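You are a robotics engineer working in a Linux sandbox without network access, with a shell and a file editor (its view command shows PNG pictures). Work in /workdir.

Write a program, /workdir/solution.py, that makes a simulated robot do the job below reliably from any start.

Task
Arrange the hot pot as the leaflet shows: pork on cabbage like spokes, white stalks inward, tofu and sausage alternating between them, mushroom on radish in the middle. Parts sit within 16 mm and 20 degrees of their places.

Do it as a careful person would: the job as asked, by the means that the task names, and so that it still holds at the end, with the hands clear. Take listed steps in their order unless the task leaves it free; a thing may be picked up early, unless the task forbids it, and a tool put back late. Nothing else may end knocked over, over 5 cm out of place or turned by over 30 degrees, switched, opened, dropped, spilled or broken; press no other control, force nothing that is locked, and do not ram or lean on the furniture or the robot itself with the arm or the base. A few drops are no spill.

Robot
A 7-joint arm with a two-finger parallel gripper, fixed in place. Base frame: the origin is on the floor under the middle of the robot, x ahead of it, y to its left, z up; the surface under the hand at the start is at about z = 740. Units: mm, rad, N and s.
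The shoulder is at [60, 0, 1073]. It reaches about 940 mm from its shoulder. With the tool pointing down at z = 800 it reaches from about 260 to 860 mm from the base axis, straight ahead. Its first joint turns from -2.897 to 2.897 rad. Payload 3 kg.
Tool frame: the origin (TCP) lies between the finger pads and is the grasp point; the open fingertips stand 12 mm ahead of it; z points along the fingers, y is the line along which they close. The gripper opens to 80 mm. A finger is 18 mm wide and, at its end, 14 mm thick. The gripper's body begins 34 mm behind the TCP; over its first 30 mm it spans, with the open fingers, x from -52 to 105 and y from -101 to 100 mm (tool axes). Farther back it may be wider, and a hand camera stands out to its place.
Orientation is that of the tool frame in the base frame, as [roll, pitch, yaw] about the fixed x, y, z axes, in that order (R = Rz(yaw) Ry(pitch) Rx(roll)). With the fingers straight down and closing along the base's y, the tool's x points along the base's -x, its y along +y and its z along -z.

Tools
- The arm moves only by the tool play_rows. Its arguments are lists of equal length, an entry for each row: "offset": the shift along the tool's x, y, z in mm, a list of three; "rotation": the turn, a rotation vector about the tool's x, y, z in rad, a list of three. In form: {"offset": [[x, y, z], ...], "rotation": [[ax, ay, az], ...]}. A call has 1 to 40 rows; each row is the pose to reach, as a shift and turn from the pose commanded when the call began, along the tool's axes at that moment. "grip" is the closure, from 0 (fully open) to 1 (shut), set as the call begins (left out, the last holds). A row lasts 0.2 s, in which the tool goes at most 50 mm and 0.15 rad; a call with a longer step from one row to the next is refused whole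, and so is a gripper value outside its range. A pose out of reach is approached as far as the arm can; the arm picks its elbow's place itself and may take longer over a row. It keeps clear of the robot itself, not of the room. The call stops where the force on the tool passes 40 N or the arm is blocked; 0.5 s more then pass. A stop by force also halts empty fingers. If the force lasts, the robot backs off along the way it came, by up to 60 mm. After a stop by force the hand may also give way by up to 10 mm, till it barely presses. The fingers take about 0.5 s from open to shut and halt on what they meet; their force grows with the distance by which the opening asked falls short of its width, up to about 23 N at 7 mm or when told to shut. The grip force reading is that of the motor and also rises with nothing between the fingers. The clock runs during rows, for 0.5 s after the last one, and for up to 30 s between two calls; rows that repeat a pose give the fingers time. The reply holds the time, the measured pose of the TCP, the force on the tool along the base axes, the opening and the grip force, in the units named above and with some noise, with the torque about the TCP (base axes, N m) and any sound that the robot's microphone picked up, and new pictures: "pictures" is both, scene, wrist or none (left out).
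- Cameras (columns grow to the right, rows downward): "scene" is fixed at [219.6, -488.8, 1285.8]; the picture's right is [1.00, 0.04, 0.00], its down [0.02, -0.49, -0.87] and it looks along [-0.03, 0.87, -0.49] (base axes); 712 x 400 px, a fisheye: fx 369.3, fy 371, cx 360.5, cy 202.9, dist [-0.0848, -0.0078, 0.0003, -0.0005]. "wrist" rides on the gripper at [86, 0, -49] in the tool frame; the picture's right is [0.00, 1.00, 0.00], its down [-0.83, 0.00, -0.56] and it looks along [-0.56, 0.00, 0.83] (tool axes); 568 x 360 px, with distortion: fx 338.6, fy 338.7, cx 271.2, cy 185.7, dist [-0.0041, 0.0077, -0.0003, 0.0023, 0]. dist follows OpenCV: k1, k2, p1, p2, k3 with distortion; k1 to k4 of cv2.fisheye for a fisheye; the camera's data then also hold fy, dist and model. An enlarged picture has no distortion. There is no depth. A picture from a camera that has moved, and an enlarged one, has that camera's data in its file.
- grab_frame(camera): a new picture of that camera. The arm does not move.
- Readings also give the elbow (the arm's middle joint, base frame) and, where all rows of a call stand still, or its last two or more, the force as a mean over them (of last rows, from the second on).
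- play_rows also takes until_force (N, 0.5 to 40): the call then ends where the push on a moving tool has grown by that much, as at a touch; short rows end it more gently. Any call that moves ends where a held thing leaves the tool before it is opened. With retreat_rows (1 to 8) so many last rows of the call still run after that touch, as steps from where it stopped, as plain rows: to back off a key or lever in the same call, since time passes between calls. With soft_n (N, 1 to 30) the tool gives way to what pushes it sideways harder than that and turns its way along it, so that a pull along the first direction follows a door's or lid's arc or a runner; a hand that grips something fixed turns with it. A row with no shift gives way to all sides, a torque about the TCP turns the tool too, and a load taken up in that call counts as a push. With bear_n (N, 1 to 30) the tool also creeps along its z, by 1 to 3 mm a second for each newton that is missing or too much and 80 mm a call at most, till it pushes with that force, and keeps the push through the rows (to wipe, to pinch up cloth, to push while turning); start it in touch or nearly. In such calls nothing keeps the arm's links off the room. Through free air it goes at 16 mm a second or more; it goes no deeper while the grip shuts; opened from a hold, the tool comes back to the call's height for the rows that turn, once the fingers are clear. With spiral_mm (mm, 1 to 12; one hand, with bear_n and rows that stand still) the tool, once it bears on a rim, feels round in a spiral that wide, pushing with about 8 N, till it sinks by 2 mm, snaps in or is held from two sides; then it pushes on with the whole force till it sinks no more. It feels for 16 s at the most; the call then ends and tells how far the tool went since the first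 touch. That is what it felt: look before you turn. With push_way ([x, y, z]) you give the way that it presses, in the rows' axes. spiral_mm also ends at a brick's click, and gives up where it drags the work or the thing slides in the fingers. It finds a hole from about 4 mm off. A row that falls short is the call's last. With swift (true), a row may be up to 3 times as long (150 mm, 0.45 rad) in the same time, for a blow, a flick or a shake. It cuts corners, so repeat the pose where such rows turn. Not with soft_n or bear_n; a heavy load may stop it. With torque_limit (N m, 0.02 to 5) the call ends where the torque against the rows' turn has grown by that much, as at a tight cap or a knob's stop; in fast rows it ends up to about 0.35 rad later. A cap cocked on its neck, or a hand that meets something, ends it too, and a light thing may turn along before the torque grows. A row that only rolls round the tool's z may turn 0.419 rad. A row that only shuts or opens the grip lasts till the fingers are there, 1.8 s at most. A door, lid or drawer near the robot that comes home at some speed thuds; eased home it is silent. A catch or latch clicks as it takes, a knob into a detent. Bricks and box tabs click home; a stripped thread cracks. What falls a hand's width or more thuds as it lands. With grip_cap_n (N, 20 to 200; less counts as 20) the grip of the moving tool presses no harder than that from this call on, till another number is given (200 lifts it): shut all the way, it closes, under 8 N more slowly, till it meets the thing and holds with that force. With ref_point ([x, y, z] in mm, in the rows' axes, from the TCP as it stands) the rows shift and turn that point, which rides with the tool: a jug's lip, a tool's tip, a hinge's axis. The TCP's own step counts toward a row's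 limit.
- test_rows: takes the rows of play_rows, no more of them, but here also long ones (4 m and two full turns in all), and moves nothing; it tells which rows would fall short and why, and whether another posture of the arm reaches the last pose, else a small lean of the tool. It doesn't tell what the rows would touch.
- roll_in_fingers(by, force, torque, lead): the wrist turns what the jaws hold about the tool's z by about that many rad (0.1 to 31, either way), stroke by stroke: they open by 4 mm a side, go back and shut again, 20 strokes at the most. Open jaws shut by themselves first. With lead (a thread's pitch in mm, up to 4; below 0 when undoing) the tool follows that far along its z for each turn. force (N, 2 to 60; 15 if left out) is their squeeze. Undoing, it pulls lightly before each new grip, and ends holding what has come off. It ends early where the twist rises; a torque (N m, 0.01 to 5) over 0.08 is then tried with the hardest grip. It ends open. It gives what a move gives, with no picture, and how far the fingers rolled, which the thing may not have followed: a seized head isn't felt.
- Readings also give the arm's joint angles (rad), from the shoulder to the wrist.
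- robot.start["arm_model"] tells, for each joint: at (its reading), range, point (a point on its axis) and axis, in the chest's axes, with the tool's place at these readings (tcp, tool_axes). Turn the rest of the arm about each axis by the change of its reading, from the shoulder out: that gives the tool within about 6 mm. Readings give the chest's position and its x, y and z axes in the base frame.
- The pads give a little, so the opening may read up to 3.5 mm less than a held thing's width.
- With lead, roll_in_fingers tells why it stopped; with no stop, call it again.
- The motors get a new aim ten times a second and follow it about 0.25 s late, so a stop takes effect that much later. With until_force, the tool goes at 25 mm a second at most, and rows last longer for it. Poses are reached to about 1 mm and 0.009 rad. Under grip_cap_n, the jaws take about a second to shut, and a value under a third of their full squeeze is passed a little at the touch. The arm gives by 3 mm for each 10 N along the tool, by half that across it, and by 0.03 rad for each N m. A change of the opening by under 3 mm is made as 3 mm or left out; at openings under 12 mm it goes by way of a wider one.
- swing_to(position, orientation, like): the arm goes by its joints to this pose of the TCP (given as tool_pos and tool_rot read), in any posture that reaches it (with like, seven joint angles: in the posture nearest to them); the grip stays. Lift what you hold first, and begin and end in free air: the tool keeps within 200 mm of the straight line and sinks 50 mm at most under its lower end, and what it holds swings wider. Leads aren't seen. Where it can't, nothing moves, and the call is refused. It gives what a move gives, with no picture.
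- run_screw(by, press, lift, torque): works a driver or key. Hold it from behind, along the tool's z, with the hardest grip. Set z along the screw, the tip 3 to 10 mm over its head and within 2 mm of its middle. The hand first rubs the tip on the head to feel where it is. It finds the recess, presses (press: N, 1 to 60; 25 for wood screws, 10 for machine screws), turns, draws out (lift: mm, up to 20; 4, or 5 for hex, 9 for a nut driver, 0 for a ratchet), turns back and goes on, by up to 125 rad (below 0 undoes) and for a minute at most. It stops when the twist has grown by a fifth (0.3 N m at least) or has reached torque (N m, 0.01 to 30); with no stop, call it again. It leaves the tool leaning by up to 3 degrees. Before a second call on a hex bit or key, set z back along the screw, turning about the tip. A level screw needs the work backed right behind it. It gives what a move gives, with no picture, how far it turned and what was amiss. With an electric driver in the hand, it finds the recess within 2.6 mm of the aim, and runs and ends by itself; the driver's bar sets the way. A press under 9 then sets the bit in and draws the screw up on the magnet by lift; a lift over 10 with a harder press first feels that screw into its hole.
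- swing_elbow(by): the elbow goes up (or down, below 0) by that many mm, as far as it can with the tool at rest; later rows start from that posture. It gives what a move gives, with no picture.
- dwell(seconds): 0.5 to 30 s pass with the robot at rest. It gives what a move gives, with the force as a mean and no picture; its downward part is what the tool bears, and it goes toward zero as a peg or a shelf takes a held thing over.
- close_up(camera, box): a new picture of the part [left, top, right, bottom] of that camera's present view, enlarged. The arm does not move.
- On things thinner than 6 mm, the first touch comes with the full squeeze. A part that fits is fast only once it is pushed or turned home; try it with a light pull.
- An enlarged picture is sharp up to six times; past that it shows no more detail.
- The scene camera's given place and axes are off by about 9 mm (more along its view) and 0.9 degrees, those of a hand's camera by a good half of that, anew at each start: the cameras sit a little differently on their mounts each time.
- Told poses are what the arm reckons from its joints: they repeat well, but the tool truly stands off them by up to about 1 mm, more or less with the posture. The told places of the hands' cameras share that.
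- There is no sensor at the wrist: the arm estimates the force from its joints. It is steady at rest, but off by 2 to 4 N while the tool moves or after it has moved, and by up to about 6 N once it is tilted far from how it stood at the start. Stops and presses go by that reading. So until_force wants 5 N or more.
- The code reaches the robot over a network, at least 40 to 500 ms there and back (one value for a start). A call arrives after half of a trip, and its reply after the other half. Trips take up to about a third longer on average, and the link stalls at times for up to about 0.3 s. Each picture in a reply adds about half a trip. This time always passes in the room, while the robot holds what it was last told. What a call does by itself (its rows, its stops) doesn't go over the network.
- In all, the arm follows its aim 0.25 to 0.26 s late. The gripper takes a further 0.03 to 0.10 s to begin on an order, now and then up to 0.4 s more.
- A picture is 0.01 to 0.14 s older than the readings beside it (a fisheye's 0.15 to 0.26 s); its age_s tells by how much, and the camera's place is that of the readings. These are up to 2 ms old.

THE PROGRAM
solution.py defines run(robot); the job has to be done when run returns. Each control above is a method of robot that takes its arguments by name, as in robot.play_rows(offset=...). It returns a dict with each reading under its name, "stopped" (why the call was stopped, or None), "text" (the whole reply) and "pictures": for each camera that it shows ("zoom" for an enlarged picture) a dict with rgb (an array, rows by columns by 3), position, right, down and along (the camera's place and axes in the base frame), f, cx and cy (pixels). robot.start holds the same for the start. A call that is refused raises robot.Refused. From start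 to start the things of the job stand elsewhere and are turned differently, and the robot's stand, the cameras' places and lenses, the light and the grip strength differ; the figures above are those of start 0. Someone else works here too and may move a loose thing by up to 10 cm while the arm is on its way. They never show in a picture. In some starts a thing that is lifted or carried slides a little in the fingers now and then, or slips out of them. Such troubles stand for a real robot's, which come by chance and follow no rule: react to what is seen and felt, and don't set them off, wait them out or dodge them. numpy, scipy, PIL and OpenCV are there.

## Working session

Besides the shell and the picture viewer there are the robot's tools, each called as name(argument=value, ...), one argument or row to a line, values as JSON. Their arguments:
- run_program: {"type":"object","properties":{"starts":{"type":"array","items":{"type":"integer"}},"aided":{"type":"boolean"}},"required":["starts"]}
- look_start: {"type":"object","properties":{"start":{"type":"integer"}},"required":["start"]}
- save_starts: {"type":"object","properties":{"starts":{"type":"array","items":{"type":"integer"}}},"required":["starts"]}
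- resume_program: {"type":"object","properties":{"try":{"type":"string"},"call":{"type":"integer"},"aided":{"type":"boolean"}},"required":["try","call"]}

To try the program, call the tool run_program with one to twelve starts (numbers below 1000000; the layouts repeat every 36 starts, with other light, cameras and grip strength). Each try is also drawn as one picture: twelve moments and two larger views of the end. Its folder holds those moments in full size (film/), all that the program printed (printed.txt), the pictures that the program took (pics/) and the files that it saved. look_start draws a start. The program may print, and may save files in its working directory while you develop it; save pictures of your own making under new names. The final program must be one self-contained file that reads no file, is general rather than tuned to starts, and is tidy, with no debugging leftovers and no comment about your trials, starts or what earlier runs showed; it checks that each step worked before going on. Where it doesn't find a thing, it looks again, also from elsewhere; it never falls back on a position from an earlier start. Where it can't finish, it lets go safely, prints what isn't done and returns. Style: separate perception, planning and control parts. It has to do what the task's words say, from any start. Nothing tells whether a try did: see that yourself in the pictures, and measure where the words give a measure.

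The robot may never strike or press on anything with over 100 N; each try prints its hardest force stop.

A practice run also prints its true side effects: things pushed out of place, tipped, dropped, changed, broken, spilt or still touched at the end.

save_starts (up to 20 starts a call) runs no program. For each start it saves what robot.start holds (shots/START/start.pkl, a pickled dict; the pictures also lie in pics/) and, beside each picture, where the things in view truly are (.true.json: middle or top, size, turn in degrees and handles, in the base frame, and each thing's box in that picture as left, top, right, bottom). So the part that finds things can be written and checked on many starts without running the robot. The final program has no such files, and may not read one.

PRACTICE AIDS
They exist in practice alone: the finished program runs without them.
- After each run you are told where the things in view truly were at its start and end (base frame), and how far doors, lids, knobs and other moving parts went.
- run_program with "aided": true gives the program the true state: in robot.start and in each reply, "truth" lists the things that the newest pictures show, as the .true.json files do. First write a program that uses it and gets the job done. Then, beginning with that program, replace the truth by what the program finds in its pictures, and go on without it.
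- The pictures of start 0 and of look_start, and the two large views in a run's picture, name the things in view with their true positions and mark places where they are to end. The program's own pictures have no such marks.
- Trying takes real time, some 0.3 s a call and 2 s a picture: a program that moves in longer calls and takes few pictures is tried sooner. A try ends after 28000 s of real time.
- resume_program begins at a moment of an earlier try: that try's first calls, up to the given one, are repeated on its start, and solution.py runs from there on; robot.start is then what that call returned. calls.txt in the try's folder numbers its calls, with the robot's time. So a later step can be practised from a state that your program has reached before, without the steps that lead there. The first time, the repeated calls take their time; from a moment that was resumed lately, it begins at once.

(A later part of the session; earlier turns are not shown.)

```bash
cd /workdir && cat src/a_head.py src/e_plan.py
```

```text
"""Arranges a hot pot as its leaflet shows, working from the wrist camera alone.

The parts of this file are: geometry, what is known beforehand, perception, planning, control and the job itself.
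Lengths are in mm, angles in rad, and poses are 4 x 4 matrices in the base frame.
"""
import contextlib
import functools
import itertools
from collections import Counter
from dataclasses import dataclass, replace

import cv2
import numpy as np
from scipy import ndimage
from scipy.spatial import ConvexHull
from scipy.spatial.transform import Rotation


# ======================================================================================================
# Geometry
# ======================================================================================================

UP = np.array([0.0, 0.0, 1.0])


def turn(vector):
    """The rotation about a vector, by its length."""
    return Rotation.from_rotvec(vector).as_matrix()


def spin(angle):
    """The rotation about the vertical."""
    return turn(np.multiply.outer(angle, UP))


def pose_of(position=(0, 0, 0), rotation=np.eye(3)):
    position, rotation = np.asarray(position, float), np.asarray(rotation, float)
    pose = np.zeros(np.broadcast_shapes(position.shape[:-1], rotation.shape[:-2]) + (4, 4))
    pose[..., :3, :3], pose[..., :3, 3], pose[..., 3, 3] = rotation, position, 1
    return pose


def apply(pose, points):
    return np.asarray(points, float) @ np.swapaxes(pose[..., :3, :3], -1, -2) + pose[..., None, :3, 3]


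def shifted(pose, offset):
    return pose_of(pose[..., :3, 3] + offset, pose[..., :3, :3])


def raised(pose, z, way=UP):
    """A pose moved along a way until it is at least at a height."""
    return shifted(pose, way * np.maximum(z - pose[..., 2, 3:], 0) / way[..., 2:])


def wrapped(angle, period=2 * np.pi):
    return (angle + period / 2) % period - period / 2


def heading(pose):
    return np.arctan2(pose[..., 1, 0], pose[..., 0, 0])


def unit(vectors):
    return vectors / np.maximum(np.linalg.norm(vectors, axis=-1, keepdims=True), 1e-9)


def apart(a, b):
    """The distance between two points, seen from above."""
    return np.linalg.norm(a[..., :2] - b[..., :2], axis=-1)


def angle_between(a, b):
    return np.arctan2(np.linalg.norm(np.cross(a, b), axis=-1), np.sum(a * b, axis=-1))


def circle(radius, count):
    angles = np.arange(count) * 2 * np.pi / count
    return radius * np.column_stack([np.cos(angles), np.sin(angles)])


def rectangle(left, right, half_width, step):
    corners = np.array([(left, -half_width), (right, -half_width), (right, half_width), (left, half_width)], float)
    return np.vstack([np.linspace(a, b, int(np.ceil(apart(a, b) / step)), endpoint=False)
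                      for a, b in zip(corners, np.roll(corners, -1, axis=0))])


def mirrored(half_outline):
    return [(x, side * y) for x, y in half_outline for side in (1, -1)]


def layers(*outlines_at_heights):
    """The points of flat outlines, each given with its height."""
    return np.array([(x, y, z) for outline, z in outlines_at_heights for x, y in outline], float)


class Solid:
    """A convex body, given by its corners. It keeps its edges as short segments, and points spread over its top."""

    def __init__(self, corners, step=4.0):
        self.corners = np.asarray(corners, float)
        self.size = np.ptp(self.corners, axis=0)
        self.radius = np.linalg.norm(self.corners, axis=1).max()
        hull = ConvexHull(self.corners)
        self.planes, face_of = np.unique(hull.equations.round(5) + 0.0, axis=0, return_inverse=True)
        middles, spans, sides = [], [], []
        for triangle, neighbours in enumerate(hull.neighbors):
            for opposite, other in enumerate(neighbours):
                if face_of[triangle] < face_of[other]:
                    a, b = self.corners[np.delete(hull.simplices[triangle], opposite)]
                    count = int(np.ceil(np.linalg.norm(b - a) / step))
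                    middles += [a + (b - a) * (k + 0.5) / count for k in range(count)]
                    spans += [(b - a) / count] * count
                    sides += [(face_of[triangle], face_of[other])] * count
        self.middles, self.spans, self.sides = np.array(middles), np.array(spans), np.array(sides)
        self.sharp = angle_between(*self.planes[self.sides.T, :3]) > 1.0
        upper = self.planes[self.planes[:, 2] > 0.5]
        spread = (np.outer(np.arange(90), (0.7549, 0.5698)) % 1 - 0.5) * self.size[:2] * 0.9
        heights = -(spread @ upper[:, :2].T + upper[:, 3]) / upper[:, 2]
        top = np.column_stack([spread, heights.min(axis=1, initial=999)])
        self.top = top[self.distance(np.eye(4), top * (1.1, 1.1, 0)) < 0]

    @classmethod
    def prism(cls, outline, height, step=4.0):
        return cls(layers((outline, -height / 2), (outline, height / 2)), step)

    @classmethod
    def box(cls, x, y, z, step=4.0):
        return cls.prism(mirrored([(-x / 2, y / 2), (x / 2, y / 2)]), z, step)

    def depth(self, rotations):
        """How far the body's lowest point lies under its middle."""
        return -(rotations[..., 2, :3] @ self.corners.T).min(axis=-1)

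    def distance(self, pose, points):
        """How far the points are outside the body at this pose, at the least; negative inside."""
        normals = self.planes[:, :3] @ pose[:3, :3].T
        return (points @ normals.T + (self.planes[:, 3] - normals @ pose[:3, 3])).max(axis=-1)


# ======================================================================================================
# What is known beforehand: the things, the leaflet's plan and the hand
# ======================================================================================================

TABLE_Z = 740.0
POT_RADIUS, POT_RIM_Z = 148.9, 791.0
POT_FLOOR_RADIUS, POT_FLOOR_Z = 134.5, 746.0
HANDLE_LINE = np.array([(155, 33, 787), (171, 29, 787), (176, 23, 787), (176, 0, 787)], float)
HANDLE = Solid(layers(*[(mirrored([(147, 39), (181, 33)]), z) for z in (42, 52)]))
BOARD, BOARD_COLOURS = Solid.box(235, 300, 12, step=10), ("brown", "teal")
LEAFLET = Solid(layers((mirrored([(-210, 96), (210, 96)]), 0), (mirrored([(-210, 1), (210, 1)]), 265)), step=12)


@dataclass(frozen=True, eq=False)
class Kind:
    name: str
    solid: Solid
    count: int
    symmetry: int      # like positions in a full turn about its own z; 0 for round things
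    least: float       # the least quality of a fit that is believed
    grips: tuple       # for a grip along each of its axes: openings that hold it unharmed, the gentlest first
    taper: float = 0   # how much wider it gets with each mm along its x
    blends: str = ""   # the surface that it is hard to see on
    cap: float = 20    # the limit of the grip force; under a limit the jaws close slowly and do not overshoot
    frail: int = -1    # the axis along which a grip holds badly and may crush it


CABBAGE = Kind("cabbage", Solid.prism(mirrored(
    [(-39, 9), (-35, 14), (-28, 16.5), (-10, 18.7), (24, 21), (33, 18), (39, 10)]), 16),
    6, 1, 0.55, ((), (34.5,), ()), taper=0.125)
PORK = Kind("pork", Solid.prism(mirrored(
    [(-30.7, 8), (-29.2, 13), (-24, 15.3), (24, 15.3), (29.2, 13), (30.7, 8)]), 12),
    6, 1, 0.5, ((57, 55.5), (31,), ()), blends="brown", cap=200, frail=1)
TOFU = Kind("tofu", Solid.box(31.2, 31.2, 24), 3, 4, 0.55, ((29,), (29,), (22,)), blends="wood")
SAUSAGE = Kind("sausage", Solid.prism(circle(16.2, 20), 20, step=6),
               3, 0, 0.45, ((29.3,), (29.3,), (17.7,)), blends="brown")
RADISH = Kind("radish", Solid.prism(circle(28, 24), 18, step=8), 1, 0, 0.52, ((51.5,), (51.5,), (15.5,)))
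MUSHROOM = Kind("mushroom", Solid(layers(
    (circle(20, 16), -9.5), (circle(22, 16), -4), (circle(17.5, 16), 4), (circle(8, 16), 9)), step=9),
    1, 0, 0.33, ((37.8,), (37.8,), ()), blends="brown")
KINDS = (CABBAGE, PORK, RADISH, MUSHROOM, TOFU, SAUSAGE)


@dataclass(frozen=True, eq=False)
class Place:
    """Where the leaflet wants a piece: so far from the pot's middle, so many degrees from a handle."""
    kind: Kind
    radius: float
    degrees: float
    base: "Place" = None

    def pose(self, pot):
        floor = POT_FLOOR_Z - TABLE_Z + (self.base.kind.solid.size[2] if self.base else 0)
        return (pot @ pose_of(rotation=spin(np.radians(self.degrees)))
                @ pose_of((self.radius, 0, floor + self.kind.solid.size[2] / 2)))

    def __str__(self):
        return f"{self.kind.name} at {self.degrees} degrees" if self.radius else f"{self.kind.name} in the middle"


# The leaflet's steps in their order. Within a step, the places farthest from where the pieces lie come first.
MIDDLE = Place(RADISH, 0, 0)
SPOKES = [Place(CABBAGE, 87, degrees) for degrees in (0, 300, 60, 240, 120, 180)]
PLACES = [MIDDLE, *SPOKES,
          *[Place(SAUSAGE, 105, degrees) for degrees in (210, 90, 330)],
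          *[Place(TOFU, 105, degrees) for degrees in (150, 270, 30)],
          Place(MUSHROOM, 0, 0, MIDDLE), *[Place(PORK, 83, spoke.degrees, spoke) for spoke in SPOKES[::-1]]]

# Colours as (redness, blueness, log brightness) against the counter's wood, each with its spread.
COLOURS = {
    "wood": [((0.0, 0.0, -0.05), (0.1, 0.09, 0.22)), ((-0.1, -0.1, -0.65), (0.14, 0.14, 0.35))],
    "teal": [((-1.4, 0.84, -0.4), (0.2, 0.16, 0.25)), ((-1.25, 0.65, -1.1), (0.25, 0.22, 0.4))],
    "brown": [((0.25, 0.06, -0.8), (0.14, 0.14, 0.25)), ((0.35, -0.1, -1.3), (0.16, 0.15, 0.25))],
    "pot": [((-0.71, 0.6, -0.75), (0.13, 0.11, 0.22)), ((-0.45, 0.38, -1.45), (0.2, 0.15, 0.3))],
    "cabbage": [((-0.3, 0.35, 0.05), (0.15, 0.18, 0.18)), ((-0.5, -0.35, 0.0), (0.16, 0.2, 0.25)),
                ((-0.95, -0.7, -0.1), (0.22, 0.25, 0.3)), ((-0.95, -0.5, -0.9), (0.25, 0.3, 0.35))],
    "pork": [((-0.05, 0.26, -0.05), (0.12, 0.09, 0.22)), ((0.26, 0.2, -0.25), (0.13, 0.1, 0.2)),
             ((0.6, 0.15, -0.4), (0.15, 0.1, 0.25)), ((0.6, -0.35, -0.9), (0.22, 0.2, 0.3))],
    "tofu": [((-0.26, 0.3, 0.0), (0.09, 0.09, 0.2)), ((-0.5, 0.2, -0.6), (0.18, 0.11, 0.3)),
             ((-0.28, 0.54, 0.2), (0.15, 0.09, 0.12))],
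    "sausage": [((0.12, 0.45, -0.8), (0.22, 0.14, 0.3)), ((0.3, 0.1, -1.5), (0.22, 0.18, 0.3))],
    "radish": [((-0.35, 0.62, 0.17), (0.14, 0.18, 0.15)), ((-0.5, 0.1, -0.45), (0.15, 0.2, 0.3))],
    "mushroom": [((0.75, -0.15, -1.0), (0.17, 0.16, 0.25)), ((1.0, -0.42, -1.55), (0.17, 0.16, 0.3))],
}
SURFACES = ("wood", "teal", "brown", "pot")

# Corners of one finger's two parts, in the tool frame with the jaws shut.
FINGER_PARTS = (layers((itertools.product((-7, 7), (0, 15)), 11.5), (itertools.product((-9, 9), (0, 15.5)), 7),
                       (itertools.product((-9, 9), (0, 16)), -8)),
                layers((itertools.product((-10, 10), (1, 17)), -7), (itertools.product((-11, 11), (3, 32)), -34)))
# Points of the open finger that the camera sees innermost and topmost.
FINGER_MARKS = np.array([(-7, 40, 10), (7.4, 47, 10)])
# Points on one finger, on its pad and on the rest of the hand and wrist, for keeping them clear of things.
FINGER = layers(*[((rectangle(-1, 1, 1, 0.7) + (0, 1)) * (wide, thick / 2), z)
                  for z, wide, thick in [(12, 8, 14), (8, 9, 15), (3, 9, 15), (-2, 9, 15), (-7, 9, 15),
                                         (-12, 10, 19), (-17, 10, 22), (-23, 11, 26), (-29, 11, 28)]])
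PAD = np.array([(x, 0, z) for x in np.linspace(-7, 7, 5) for z in np.linspace(-6, 11, 12)])
HAND = layers((rectangle(-20, 20, 101, 6), -34), (rectangle(-25, 25, 101, 30), -112),
              *[(mirrored(itertools.product((-23, 23), (55, 101))), z) for z in range(-41, -100, -7)],
              (rectangle(75, 110, 24, 6), -50), (rectangle(25, 112, 24, 12), -90),
              *[(mirrored([(111, 24)]), z) for z in range(-56, -90, -6)],
              (rectangle(-52, -30, 16, 6), -43), (rectangle(-52, -30, 16, 12), -87),
              *[(mirrored([(-52, 16)]), z) for z in range(-49, -87, -6)],
              (circle(88, 12), -130), (circle(55, 8), -160), (circle(55, 8), -190), (circle(55, 8), -250))
CAMERA_PLACE, CAMERA_SLANT = np.array([86.0, 0.0, -49.0]), 0.596
SHOULDER = np.array([60.0, 0.0, 1073.0])
WRIST_BACK, WRIST_OFFSET, WRIST_MIDDLE = 207.0, 88.0, np.pi / 4
WRIST_BALLS, WRIST_RADIUS = np.array([-15.0, 35.0, 80.0]), 48.0  # the wrist's housing, along its axis to the left


# ======================================================================================================
# Planning
# ======================================================================================================

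DOWN = np.diag([-1.0, 1.0, -1.0])
CARRY_Z = 835.0
LEAST_CLEARANCE = 1.2
RELEASE_MARGIN = 2.5
STRETCH = 820.0  # from this far off the shoulder's axis on, the arm is nearly straight


def azimuth(points):
    return np.arctan2(points[..., 1] - SHOULDER[1], points[..., 0] - SHOULDER[0])


def lean_of(hands):
    """The turn that takes a hand from pointing straight down to where it points."""
    back = -hands[..., :3, 2]
    return unit(np.cross(UP, back)) * angle_between(UP, back)[..., None]


def twist_of(hands):
    """About how far the last joint stands from the middle of its range."""
    level = turn(-lean_of(hands)) @ hands[..., :3, :3] @ DOWN
    return wrapped(heading(level) - azimuth(hands[..., :3, 3]) - WRIST_MIDDLE)


def strain(hands):
    """What these poses cost the arm: stretching, folding, twisting and leaning."""
    axis = hands[..., :3, 2]
    flange = hands[..., :3, 3] - WRIST_BACK * axis - SHOULDER
    outward = unit(np.cross(axis, np.cross(flange * (1, 1, 0), axis)))
    reach = np.linalg.norm(flange - WRIST_OFFSET * outward, axis=-1)
    twist, lean = abs(twist_of(hands)), angle_between(axis, -UP)
    cost = (np.maximum(reach - 675, 0) / 14) ** 2 + (np.maximum(250 - reach, 0) / 16) ** 2
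    cost = cost + 3 * np.maximum(reach - 714, 0) + (np.maximum(twist - 2.1, 0) / 0.16) ** 2 + (lean / 0.4) ** 2
    return cost + 1e3 * ((reach > 717) | (twist > 2.7) | (lean > 1.0))


def discomfort(clearance):
    return (np.maximum(8 - clearance, 0) / 2) ** 2


def trail(waypoints, step, angle):
    """Poses along straight lines through the waypoints. The hand turns the way that its last joint can."""
    poses = []
    for ends in map(np.array, zip(waypoints, waypoints[1:])):
        yaws = twist_of(ends) + azimuth(ends[:, :3, 3]) + WRIST_MIDDLE
        first, last = np.column_stack([ends[:, :3, 3], yaws, lean_of(ends)])
        change = abs(last - first)
        count = max(np.linalg.norm(change[:3]) / step, (change[3] + np.linalg.norm(change[4:])) / angle)
        values = np.linspace(first, last, int(count) + 2)[1:]
        poses.append(pose_of(values[:, :3], turn(values[:, 4:]) @ spin(values[:, 3]) @ DOWN))
    return np.concatenate(poses)


def by_way_of(start, spots, goal):
    """Waypoints from a start to a goal that pass over some spots, with the hand turning evenly on the way."""
    direct = trail([start, goal], 10, 0.05)
    corners = np.array([start[:2, 3], *spots, goal[:2, 3]])
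    lengths = np.cumsum(apart(corners[:-1], corners[1:]))
< truncated lines 312-509 >
...   """The goal of a place, drawn part of the way toward where the piece under it lies."""
        pose, count = place.pose(self.scene.pot), place.kind.symmetry or 12
        if base:
            top = base.centre + UP * base.kind.solid.depth(base.pose)
            pose = shifted(pose, (top - pose[:3, 3] + UP * place.kind.solid.size[2] / 2) * (0.4, 0.4, 1))
        return Goal(pose @ pose_of(rotation=spin(np.arange(count) * 2 * np.pi / count)), 7.5, 0.2, np.eye(3))

    def awkwardness(self, piece, spots, others):
        """How hard it would be to take a piece from these spots, for want of room or of reach."""
        from_pot = apart(spots, self.scene.pot[:3, 3])
        walls = [np.maximum(POT_FLOOR_RADIUS - from_pot, from_pot - POT_RADIUS - 10), self.scene.inside_counter(spots),
                 LEAFLET.distance(self.scene.leaflet, spots) - 50,
                 *[apart(spots, handle) - 50 for handle in self.scene.handles()]]
        rooms = walls + [apart(spots, other.centre) - other.kind.solid.radius for other in others]
        lack = np.maximum(45 + piece.kind.solid.radius - np.array(rooms), 0) / 10
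        return (lack ** 4).sum(axis=0) ** 0.5 + ((apart(spots, SHOULDER) - 530) / 130) ** 4

    def goal_aside(self, piece, upright=True):
        """A free, level spot within easy reach where the piece shows well."""
        others = self.scene.besides(piece)
        spots = plan_grid(self.scene.counter, (-480, 481), (-160, 161), 0, 16).reshape(-1, 3)
        spots = np.vstack([spots + UP * z for z in (TABLE_Z, TABLE_Z + BOARD.size[2])])
        rings = layers(*[(circle(share * (piece.kind.solid.radius + 12), 12), 0) for share in (0.1, 0.55, 1)])
        level = (self.scene.distance(spots[:, None] + rings - UP, horizon=4) < 0).all(axis=1)
        level &= (self.scene.distance(spots[:, None] + rings + 3 * UP, others, horizon=4) > 2).all(axis=1)
        surface = np.full(len(spots), "wood", object)
        for board, colour in zip(self.scene.boards, BOARD_COLOURS):
            surface[BOARD.distance(board, spots) < 1] = colour
        by_pot = ramp(apart(spots, self.scene.pot[:3, 3]), 360, 260) + (surface == "wood")
        cost = (self.awkwardness(piece, spots, others) + by_pot * (1.5 + 8 * (piece.tilt > 1))
                + 7 * (surface == piece.kind.blends)
                + apart(spots, piece.centre) / 200 + 20 * (apart(spots, piece.centre) < 40) + 1e3 * ~level)
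        lie = np.eye(3) if upright else piece.lie
        spot = spots[cost.argmin()] + UP * piece.kind.solid.depth(lie)
        choosy = piece.kind.symmetry == 1 and not self.scene.in_pot(piece)
        yaws = handy_headings(piece.kind, spot) if choosy else np.arange(12) * np.pi / 6
        return Goal(pose_of(spot, spin(yaws) @ lie), 10, 0.5 if upright else 0.1, lie)

    def laid(self, solid, aims, changes):
        """The poses of a piece held just above its aims, changed by (x, y, yaw, tilt, tilt)."""
        rotations = turn(changes[:, [3, 4, 2]] * (1, 1, 0)) @ spin(changes[:, 2]) @ aims[..., :3, :3]
        lift = 1 + solid.depth(rotations) - solid.depth(aims)
        return pose_of(aims[..., :3, 3] + np.column_stack([changes[:, :2], lift]), rotations)

    def put_cost(self, kind, grasp, release, goal, aims, changes, others):
        """What it costs to lay a piece down at changed aims: in strain, in accuracy and in room."""
        poses = self.laid(kind.solid, aims, changes)
        hands, points = poses @ grasp, hand_points(release)
        shift, tilt = np.linalg.norm(changes[:, :2], axis=1), np.linalg.norm(changes[:, 3:], axis=1)
        cost = self.strain(hands) + strain(raised(hands, CARRY_Z)) + 1e3 * ((shift > goal.play) | (tilt > goal.tilt))
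        cost += 3 * (shift / goal.play) ** 2 + 6 * (tilt / goal.tilt) ** 2
        cost += (changes[:, 2] / 0.05) ** 2 * (kind.symmetry > 0)
        sane = cost < 1e3
        if sane.any():
            cost[sane] += discomfort(self.room(hands[sane], points, others))
            cost[sane] += 10 * np.maximum(2.5 - self.clearance(hands[sane], points[::2], others), 0)
            cost[sane] += discomfort(self.room(shifted(poses[sane], 3 * UP), kind.solid.middles, others)) / 2
        return cost

    def rough_put(self, kind, grasp, release, goal, others):
        """The cost, aim and changes of the best among a few ways to lay down a piece that is held like this."""
        lean = lean_of(goal.poses @ grasp)
        inward = unit(self.scene.pot[:2, 3] - goal.poses[:, :2, 3]) * 0.7 * goal.play
        righting = -unit(lean[:, :2]) * np.minimum(np.linalg.norm(lean, axis=1), 0.8 * goal.tilt)[:, None]
        none = np.zeros((len(lean), 1))
        changes = np.vstack([np.hstack([inward * shift, none, righting * right])
                             for shift, right in ((0, 0), (1, 0), (0, 1))])
        aims = np.tile(goal.poses, (3, 1, 1))
        costs = self.put_cost(kind, grasp, release, goal, aims, changes, others)
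        return costs.min(), aims[costs.argmin()], changes[costs.argmin()]

    def fine_put(self, kind, grasp, release, goal, aim, changes, others):
        """The best pose of the hand for laying a piece down at an aim, or None if there is no clear one."""
        population = changes + self.rng.normal(size=(20, 5)) * (2, 2, 0.05, 0.05, 0.05)
        population[0] = changes
        best, score = evolve(lambda x: -self.put_cost(kind, grasp, release, goal, aim, x, others),
                             population, 14, self.rng)
        pose = self.laid(kind.solid, aim, best[None])[0]
        path = trail([raised(pose @ grasp, CARRY_Z), pose @ grasp], 4, 0.1)
        clear = min(self.clearance(path, hand_points(release), others).min(),
                    self.clearance(path @ np.linalg.inv(grasp), kind.solid.middles, others).min() + 1)
        return pose @ grasp if clear >= LEAST_CLEARANCE and score > -1e3 else None

    def picks(self, piece, grasps, chosen, others):
        """For the chosen grasps: what taking the piece costs, and the best opening to come with."""
        hands = piece.pose @ grasps.hands[chosen]
        costs, openings = np.full(len(chosen), np.inf), np.zeros(len(chosen))
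        for width, margin in itertools.product(np.unique(grasps.width[chosen]), (7, 3.5)):
            points = hand_points(width + 2 * margin)
            some = np.nonzero((grasps.width[chosen] == width) & (costs > discomfort(margin)))[0]
            if len(some):
                cost = discomfort(margin) + discomfort(self.room(hands[some], points, others))
                cost[self.clearance(hands[some], points, others + [piece]) < LEAST_CLEARANCE + 0.5] = np.inf
                openings[some[cost < costs[some]]] = width + 2 * margin
                costs[some] = np.minimum(costs[some], cost)
        return costs, openings

    def way_out(self, piece, pick, along_sides, opening, width):
        """A clear line for the hand to come down on and leave by, along the piece's sides or steeper, or None."""
        others = self.scene.besides(piece)
        for way in (along_sides, unit(along_sides + UP), UP):
            path = trail([raised(pick, CARRY_Z, way), pick], 4, 0.1)
            if min(self.clearance(path, hand_points(opening), others + [piece]).min(),
                   self.clearance(path, hand_points(width), others).min()) >= LEAST_CLEARANCE:
                return way
        return None

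    def moves(self, piece, goal):
        """Clear ways to take a piece to a goal, about the best first."""
        kind, others = piece.kind, self.scene.besides(piece)
        grasps = Grasps(piece, goal.lie)
        picks = piece.pose @ grasps.hands
        hovers = raised(picks, CARRY_Z, grasps.way)
        costs = grasps.cost + self.strain(picks) + strain(hovers)
        hopes = costs + np.min([2 * strain(aim @ grasps.hands).clip(max=12) for aim in goal.poses], axis=0)
        order = np.argsort(hopes)[:min((hopes < 1e3).sum(), 4800)]
        for batch in (order[k:k + 800] for k in range(0, len(order), 800)):
            extras, openings = self.picks(piece, grasps, batch, others)
            puts, options = {}, []
            for k, extra, opening in sorted(zip(batch, extras, openings), key=lambda o: hopes[o[0]] + o[1]):
                family, release = grasps.family[k], grasps.width[k] + 2 * RELEASE_MARGIN
                if np.isfinite(extra) and family not in puts and len(puts) < 60:
                    puts[family] = self.rough_put(kind, grasps.hands[k], release, goal, others)[0]
                if np.isfinite(extra) and puts.get(family, np.inf) < 60:
                    options.append((costs[k] + extra + puts[family], k, opening, release))
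            for _, k, opening, release in sorted(options)[:40]:
                way = self.way_out(piece, picks[k], grasps.way[k], opening, grasps.width[k])
                if way is not None and self.strain(picks[k]) < 1e3:
                    grips = np.array(kind.grips[grasps.axis[k]]) + kind.taper * grasps.hands[k, 0, 3]
                    yield Move(grasps.hands[k], grips, opening, release, picks[k], way)

    def finish(self, kind, move, goal, others):
        """Works out where the hand lets go in this move. Tells whether there is a clear way."""
        _, aim, changes = self.rough_put(kind, move.grasp, move.release, goal, others)
        put = self.fine_put(kind, move.grasp, move.release, goal, aim, changes, others)
        if put is not None:
            move.put = put
        return put is not None

    def hindrance(self, piece, others, grasps):
        """How much room the best of these grasps lacks for each finger and the hand, and how awkward the spot is."""
        cost = np.zeros(len(grasps))
        for k, (grasp, width) in enumerate(grasps):
            gaps = self.scene.distance(apply(piece.pose @ grasp, hand_points(width + 7)) + 3 * UP, others, horizon=6)
            cost[k] = sum(6 - part.min() for part in np.split(gaps, [len(FINGER), 2 * len(FINGER)]))
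        return min(cost, default=0) + 0.2 * self.awkwardness(piece, piece.centre, others)

    def slides(self, piece):
        """The shifts that a piece can be drawn by without running into things or off what it lies on."""
        solid, others = piece.kind.solid, self.scene.besides(piece)
        shifts = layers(*[(circle(length, 12), 0) for length in (15, 30, 50)])
        swept = apply(piece.pose, solid.middles) + 3 * UP + np.multiply.outer(np.linspace(0, 1, 9), shifts)[:, :, None]
        gaps = self.scene.distance(swept, others, horizon=2).min(axis=2)
        loose = self.scene.unrest(solid, shifted(piece.pose, np.vstack([0 * UP, shifts])), others)[1]
        return shifts[(gaps.min(axis=0) > gaps[0] - 2.5) & (self.scene.inside_counter(piece.centre + shifts) > 45)
                      & ((loose[1:] < loose[0] + 3) | (0.2 < piece.tilt < 1.35))]

    def remedies(self, piece):
        """What to draw by how much, as (piece, shift), so that a piece can be taken. The most helpful comes first."""
        others, grasps = self.scene.besides(piece), [] if piece.on_edge else Grasps(piece, piece.lie).plain()
        near = [other for other in others if apart(other.centre, piece.centre) < other.kind.solid.radius + 60]
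        before, options = self.hindrance(piece, near, grasps), []
        for shift in self.slides(piece):
            backward = -shift @ piece.pose[:3, 2] * piece.on_edge
            toppling = backward if piece.times_drawn < 4 else abs(backward)
            after = self.hindrance(self.scene.settled(piece.moved(shift), others), others, grasps)
            options.append((before - after + toppling + 1, piece, shift))
        for other in near:
            rest = [third for third in near if third is not other]
            if self.hindrance(piece, rest, grasps) < before - 2 and self.scene.lying_on(other) in ([], [piece]):
                options += [(before - self.hindrance(piece, [other.moved(shift), *rest], grasps) - 2, other, shift)
                            for shift in self.slides(other)]
        options = [(gain - 0.03 * np.linalg.norm(shift), mover, shift) for gain, mover, shift in options]
        options.sort(key=lambda option: 2 * option[1].times_drawn - option[0])
        return [(mover, shift) for gain, mover, shift in options if gain > 1]

    def press(self, piece, shift, opening, sides):
        """The best pose in which the fingertips on these sides bear on a piece and can draw it by a shift, or None."""
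        solid, others, points = piece.kind.solid, self.scene.besides(piece), hand_points(opening)
        tips = points[points[:, 2] > 7]
        bearing = tips[np.isin(np.repeat((1, -1), len(tips) // 2), sides)]
        # The push meets the floor this far ahead of the fingertip; beyond the piece's edge it would tip the piece.
        thrust = unit(shift) @ piece.pose[:3, :3] * (1, 1, 0) * 0.65 * solid.size[2] * (piece.tilt < 1)

        def hands(x):
            poses = pose_of(rotation=turn(x[:, [3, 4, 2]] * (1, 1, 0)) @ spin(x[:, 2]) @ DOWN)
            turned = apply(poses, bearing)
            lowness = np.exp(-turned[..., 2:])
            spots = apply(piece.pose, x[:, :3] * (1, 1, 0)) + UP * (solid.radius + 15)
            poses = shifted(poses, spots - (turned * lowness).sum(axis=1) / lowness.sum(axis=1))
            for _ in range(8):
                poses[:, 2, 3] -= solid.distance(piece.pose, apply(poses, tips)).min(axis=1)
            return poses

        def score(x):
            poses, spots = hands(x), x[:, :3] * (1, 1, 0)
            overhang = np.maximum(solid.distance(np.eye(4), spots) + 4, solid.distance(np.eye(4), spots + thrust))
            cost = strain(poses) + (np.linalg.norm(spots, axis=1) / 8) ** 2 + 1e3 * (overhang > 0)
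            sane = cost < 1e3
            if sane.any():
                gaps = self.clearance(np.array([poses[sane], shifted(poses[sane], shift)]), points, others).min(axis=0)
                cost[sane] += discomfort(gaps) + 200 * (gaps < LEAST_CLEARANCE) + self.wrist_cost(poses[sane])
            return -cost

        starts = self.rng.normal(size=(900, 5)) * (*solid.size[:2] / 6, 2, 0.35, 0.35)
        starts[:, 3:] -= spin(azimuth(piece.centre))[:2, 1] * 0.8 * ramp(apart(piece.centre, SHOULDER), 750, 890)
        best, value = evolve(score, starts[np.argsort(-score(starts))[:40]], 50, self.rng)
        hand = hands(best[None])[0]
        path = trail([raised(hand, CARRY_Z), hand, shifted(hand, shift), raised(shifted(hand, shift), CARRY_Z)], 4, 0.1)
        return hand if value > -200 and self.clearance(path, points, others).min() >= LEAST_CLEARANCE else None

    def presses(self, piece, shift):
        """Poses and openings for drawing a piece: with shut fingers or, as that reaches farther, with one open one."""
        shut, spread = [(0, (1, -1))], [(80, (1,)), (80, (-1,))]
        for opening, sides in shut + (spread if apart(piece.centre, SHOULDER) > STRETCH else shut):
            hand = self.press(piece, shift, opening, sides)
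            if hand is not None:
                yield hand, opening
```

```bash
cd /workdir && sed -n 60,265p src/e_plan.py
```

```text
    """Waypoints from a start to a goal that pass over some spots, with the hand turning evenly on the way."""
    direct = trail([start, goal], 10, 0.05)
    corners = np.array([start[:2, 3], *spots, goal[:2, 3]])
    lengths = np.cumsum(apart(corners[:-1], corners[1:]))
    hands = [direct[int(length / (lengths[-1] + 1) * len(direct))] for length in lengths[:-1]]
    return [start, *[pose_of([*spot, hand[2, 3]], spin(azimuth(spot) - azimuth(hand[:3, 3])) @ hand[:3, :3])
                     for spot, hand in zip(spots, hands)], goal]


def viewpoint(point, distance, yaw, slant):
    """The pose of the hand whose camera looks at a point, so far off the vertical."""
    rotation = spin(yaw) @ turn([0, CAMERA_SLANT - slant, 0]) @ DOWN
    sight = np.array([-np.sin(CAMERA_SLANT), 0, np.cos(CAMERA_SLANT)])
    return pose_of(point - rotation @ (CAMERA_PLACE + distance * sight), rotation)


def handy_headings(kind, spot):
    """The headings of a long piece at which the last joint lets the hand take it either way round."""
    middle = azimuth(spot) + WRIST_MIDDLE + (0 if kind.grips[0] else np.pi / 2)
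    return middle + np.add.outer((0, np.pi), (0, -0.25, 0.25, -0.5, 0.5)).ravel()


def hand_points(gap):
    finger = FINGER + (0, gap / 2, 0)
    return np.vstack([finger, finger * (1, -1, 1), HAND])


def misplacement(piece, pose):
    """By how many mm and by what angle a piece is off a pose."""
    symmetry = piece.kind.symmetry
    yaw = abs(wrapped(heading(piece.pose) - heading(pose), 2 * np.pi / symmetry)) if symmetry else 0
    return np.linalg.norm(piece.centre - pose[:3, 3]), np.hypot(yaw, piece.tilt)


@dataclass
class Goal:
    """The poses that a piece may be laid down in, and by how many mm and what tilt it may miss them."""
    poses: np.ndarray
    play: float
    tilt: float
    lie: np.ndarray  # the turn that takes the piece from upright to the way it is to lie


@dataclass
class Move:
    """How a piece is taken and laid down. The grasp is the hand's pose in the piece's frame."""
    grasp: np.ndarray
    grips: np.ndarray
    opening: float
    release: float
    pick: np.ndarray
    way_out: np.ndarray
    put: np.ndarray = None

    @property
    def hover(self):
        return raised(self.pick, CARRY_Z, self.way_out)

    def loaded(self, kind):
        """Points on the hand and on the piece that it holds."""
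        return np.vstack([hand_points(self.release), apply(np.linalg.inv(self.grasp), kind.solid.middles[::2])])


class Grasps:
    """All the ways to take a piece that are worth a thought, as arrays, with what each costs in itself.

    A grasp costs more the less of the pads it uses, and the more it is off the middle, rolled or leaning.
    Grasps that differ only by the piece's symmetry are of one family."""

    def __init__(self, piece, lie):
        kind, solid, rotation = piece.kind, Solid(piece.kind.solid.corners @ lie.T), piece.pose[:3, :3] @ lie.T
        symmetry = kind.symmetry if lie[2, 2] > 0.5 else 1
        count = 4 if symmetry else 24 if piece.setbacks else 12
        yaws = np.arange(count) * 2 * np.pi / count + (0 if symmetry else np.arctan2(*rotation[2, 1::-1]))
        axes = {yaw: abs(spin(yaw)[:, 1] @ lie).argmax() for yaw in yaws}
        yaws = [yaw for yaw in yaws if kind.grips[axes[yaw]] and (axes[yaw] != kind.frail or piece.times_stuck > 3)]
        rolls, heights = (0, -8, 8, -16, 16), (0.5, 3, 5, 7.5, 10.5)
        if solid.size[2] < 14:
            rolls, heights = (*rolls, -12, 12), (-1, 0.5, 1.75, 3, 5)
        grid = np.array(list(itertools.product(
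            yaws, np.radians(np.arange(-90, 91, 15)), np.radians(rolls),
            (0, -0.5, 0.5, -1, 1) if kind.symmetry == 1 else (0, -1, 1), heights)))
        yaw, lean, roll, along, height = grid.T
        self.axis = np.array([axes[angle] for angle in yaw])
        self.width = kind.solid.size[self.axis] + 1.5
        crosswise = (kind.symmetry == 1) & (self.axis == 1)
        along = along * np.where(crosswise, 18, 4)
        height = height - solid.size[2] / 2 + 9.5 * np.cos(lean) + 8 * abs(np.sin(lean))
        frames = pose_of(rotation=spin(yaw))
        leaning = turn(np.outer(roll, (1, 0, 0))) @ turn(np.outer(lean, (0, 1, 0))) @ DOWN
        hands = pose_of(np.column_stack([along, 0 * along, height]), leaning) @ pose_of((0, 0, -2.5))
        self.hands = pose_of(rotation=lie.T) @ frames @ hands
        across = frames[:, :3, 1] @ rotation.T
        self.way = unit(UP - across * across[:, 2:])
        cover = np.ones(len(grid))
        for side in np.multiply.outer((-0.5, 0.5), self.width):
            pad = apply(hands, PAD) + (hands[:, :3, 1] * side[:, None])[:, None]
            pad[..., 1] = 0.8 * side[:, None]
            cover = np.minimum(cover, (solid.distance(np.eye(4), apply(frames, pad)) < 0).mean(axis=1))
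        self.cost = (0.5 / (cover + 0.01) ** 2 + (along / 10) ** 2 + (roll / 0.11) ** 2 + (lean / 0.6) ** 2
                     + 30 * (self.axis == kind.frail)
                     + 1e3 * ((cover < 0.2) | (self.way[:, 2] < 0.6)))
        alike = len(grid) // (symmetry or len(yaws))
        self.family = np.arange(len(grid)) % alike
        self.upright = (lean == 0) & (roll == 0) & (grid[:, 4] == 5)

    def plain(self):
        """The grasps from straight above the piece, each with its width."""
        chosen = self.upright & (self.cost < 1e3)
        return list(zip(self.hands[chosen], self.width[chosen]))


class Planner:
    """Chooses viewpoints, routes, grasps and the way to lay a piece down, so that the hand stays clear."""

    def __init__(self, scene):
        self.scene = scene
        self.rng = np.random.default_rng(0)
        self.shunned = []

    def shun(self, pose, penalty=1e3):
        self.shunned.append((pose, penalty))

    def wrist_cost(self, hands):
        """What it costs if the wrist lacks room. It hangs low where the arm is stretched and the hand leans outward."""
        stretched = apart(hands[..., :3, 3], SHOULDER) > STRETCH
        if not stretched.any():
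            return 0
        axis = hands[..., None, :3, 2]
        flange = hands[..., None, :3, 3] - WRIST_BACK * axis
        left = unit(np.cross(flange - SHOULDER, axis))
        balls = flange - WRIST_OFFSET * np.cross(axis, left) + left * WRIST_BALLS[:, None]
        room = self.scene.distance(balls, self.scene.pieces, horizon=70).min(axis=-1) - WRIST_RADIUS
        return stretched * (discomfort(room) + 1e3 * (room < LEAST_CLEARANCE))

    def strain(self, hands):
        """The strain, with a penalty for poses like those that have failed or that the arm has refused."""
        cost = strain(hands) + self.wrist_cost(hands)
        for pose, penalty in self.shunned:
            alike = np.sum(hands[..., :3, :3] * pose[:3, :3], axis=(-1, -2)) > 1 + 2 * np.cos(0.2)
            cost = cost + penalty * (alike & (apart(hands[..., :3, 3], pose[:3, 3]) < 30))
        return cost

    def clearance(self, hands, points, pieces, horizon=10):
        """For each pose of the hand, how near these points of it come to anything."""
        return self.scene.distance(apply(hands, points), pieces, horizon=horizon).min(axis=-1)

    def room(self, hands, points, pieces):
        """The clearance to the sides: being just above what a piece lies on is no lack of room."""
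        return self.clearance(shifted(hands, 4 * UP), points, pieces)

    def hazard(self, points):
        """How bad it would be if a piece came down under each point."""
        cramped = (np.maximum(abs(apart(points, SHOULDER) - 500) - 130, 0) / 70) ** 2
        beyond_rim = apart(points, self.scene.pot[:3, 3]) - POT_RADIUS
        at_rim = ramp(abs(beyond_rim), 55, 30)
        at_handle = ramp(np.minimum(*[apart(points, handle) for handle in self.scene.handles()]), 90, 50)
        at_leaflet = ramp(LEAFLET.distance(self.scene.leaflet, points * (1, 1, 0) + TABLE_Z * UP), 70, 30)
        at_edge = ramp(self.scene.inside_counter(points), 110, 30)
        return 1 + (beyond_rim < 0) + 4 * at_rim * (1 + cramped) + 10 * at_handle + 4 * at_leaflet + 25 * at_edge ** 2

    def safest_detour(self, start, goal):
        """The spots to carry a piece by, so that it passes over nothing that it could not be got back from."""
        middle = self.scene.pot[:2, 3]
        gates = [[middle + way * (POT_RADIUS + 55), middle + way * (POT_RADIUS - 55)] for way in circle(1, 36)]
        detours = [[], [middle], *gates, *[gate[::-1] for gate in gates]]

        def cost(detour):
            corners = np.array([start[:2, 3], *detour, goal[:2, 3]])
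            steps = np.linspace(corners[:-1], corners[1:], 30)
            return self.hazard(np.dstack([steps, 0 * steps[..., 0]])).mean(axis=0) @ apart(corners[:-1], corners[1:])

        return min(detours, key=cost)

    def routes(self, start, goal, points, pieces, loaded=False):
        """Clear routes between two poses, the lowest first."""
        enough = self.clearance(np.array([start, goal]), points, pieces, 15).min() - 1
        detours = ([self.safest_detour(start, goal)] if loaded else []) + [[], [self.scene.pot[:2, 3]]]
        for z, detour in itertools.product((0, 890, 980, 1080), detours):
            route = [raised(pose, z) for pose in by_way_of(start, detour, goal)][z == 0:] + [goal] * (z > 0)
            if self.clearance(trail([start, *route], 12, 0.1), points, pieces, 15).min() >= enough:
                yield route

    def viewpoints(self, point, distance, start, earlier, subject=None):
        """Poses from which to look at a point, best first: unhindered, near at hand and unlike the earlier views."""
        options = np.array(list(itertools.product((1, 1.25, 1.5), np.arange(20) * np.pi / 10, (0.3, 0.55, 0.8, 1.0))))
        hands = np.array([viewpoint(point, distance * far, yaw, slant) for far, yaw, slant in options])
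        sights = unit(apply(hands, CAMERA_PLACE[None])[:, 0] - point)
        ring = point + np.column_stack([circle(18, 8), np.zeros(8)])
        if subject is not None:
            ring = apply(subject.pose, subject.kind.solid.top[::6])
        rays = ring[:, None] + np.multiply.outer(sights, np.arange(12, 90, 4.0)).transpose(0, 2, 1)[:, None]
        hidden = (self.scene.distance(rays, self.scene.besides(subject), horizon=4).min(axis=2) < 3).mean(axis=1)
        cost = (strain(hands) + 12 * hidden + 6 * (options[:, 0] - 1) + ((options[:, 2] - 0.5) / 0.25) ** 2
                + 0.8 * abs(twist_of(hands) - twist_of(start)) + 0.3 * twist_of(hands) ** 2
                + 1e3 * (self.clearance(hands, hand_points(80), self.scene.pieces, 30) < 22))
        for view in earlier:
            cost += (np.maximum(0.75 - angle_between(sights, view.eye - point), 0) / 0.14) ** 2
        return [hands[k] for k in np.argsort(cost) if cost[k] < 1e3]

    def goal_at(self, place, base):
        """The goal of a place, drawn part of the way toward where the piece under it lies."""
        pose, count = place.pose(self.scene.pot), place.kind.symmetry or 12
        if base:
            top = base.centre + UP * base.kind.solid.depth(base.pose)
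            pose = shifted(pose, (top - pose[:3, 3] + UP * place.kind.solid.size[2] / 2) * (0.4, 0.4, 1))
```

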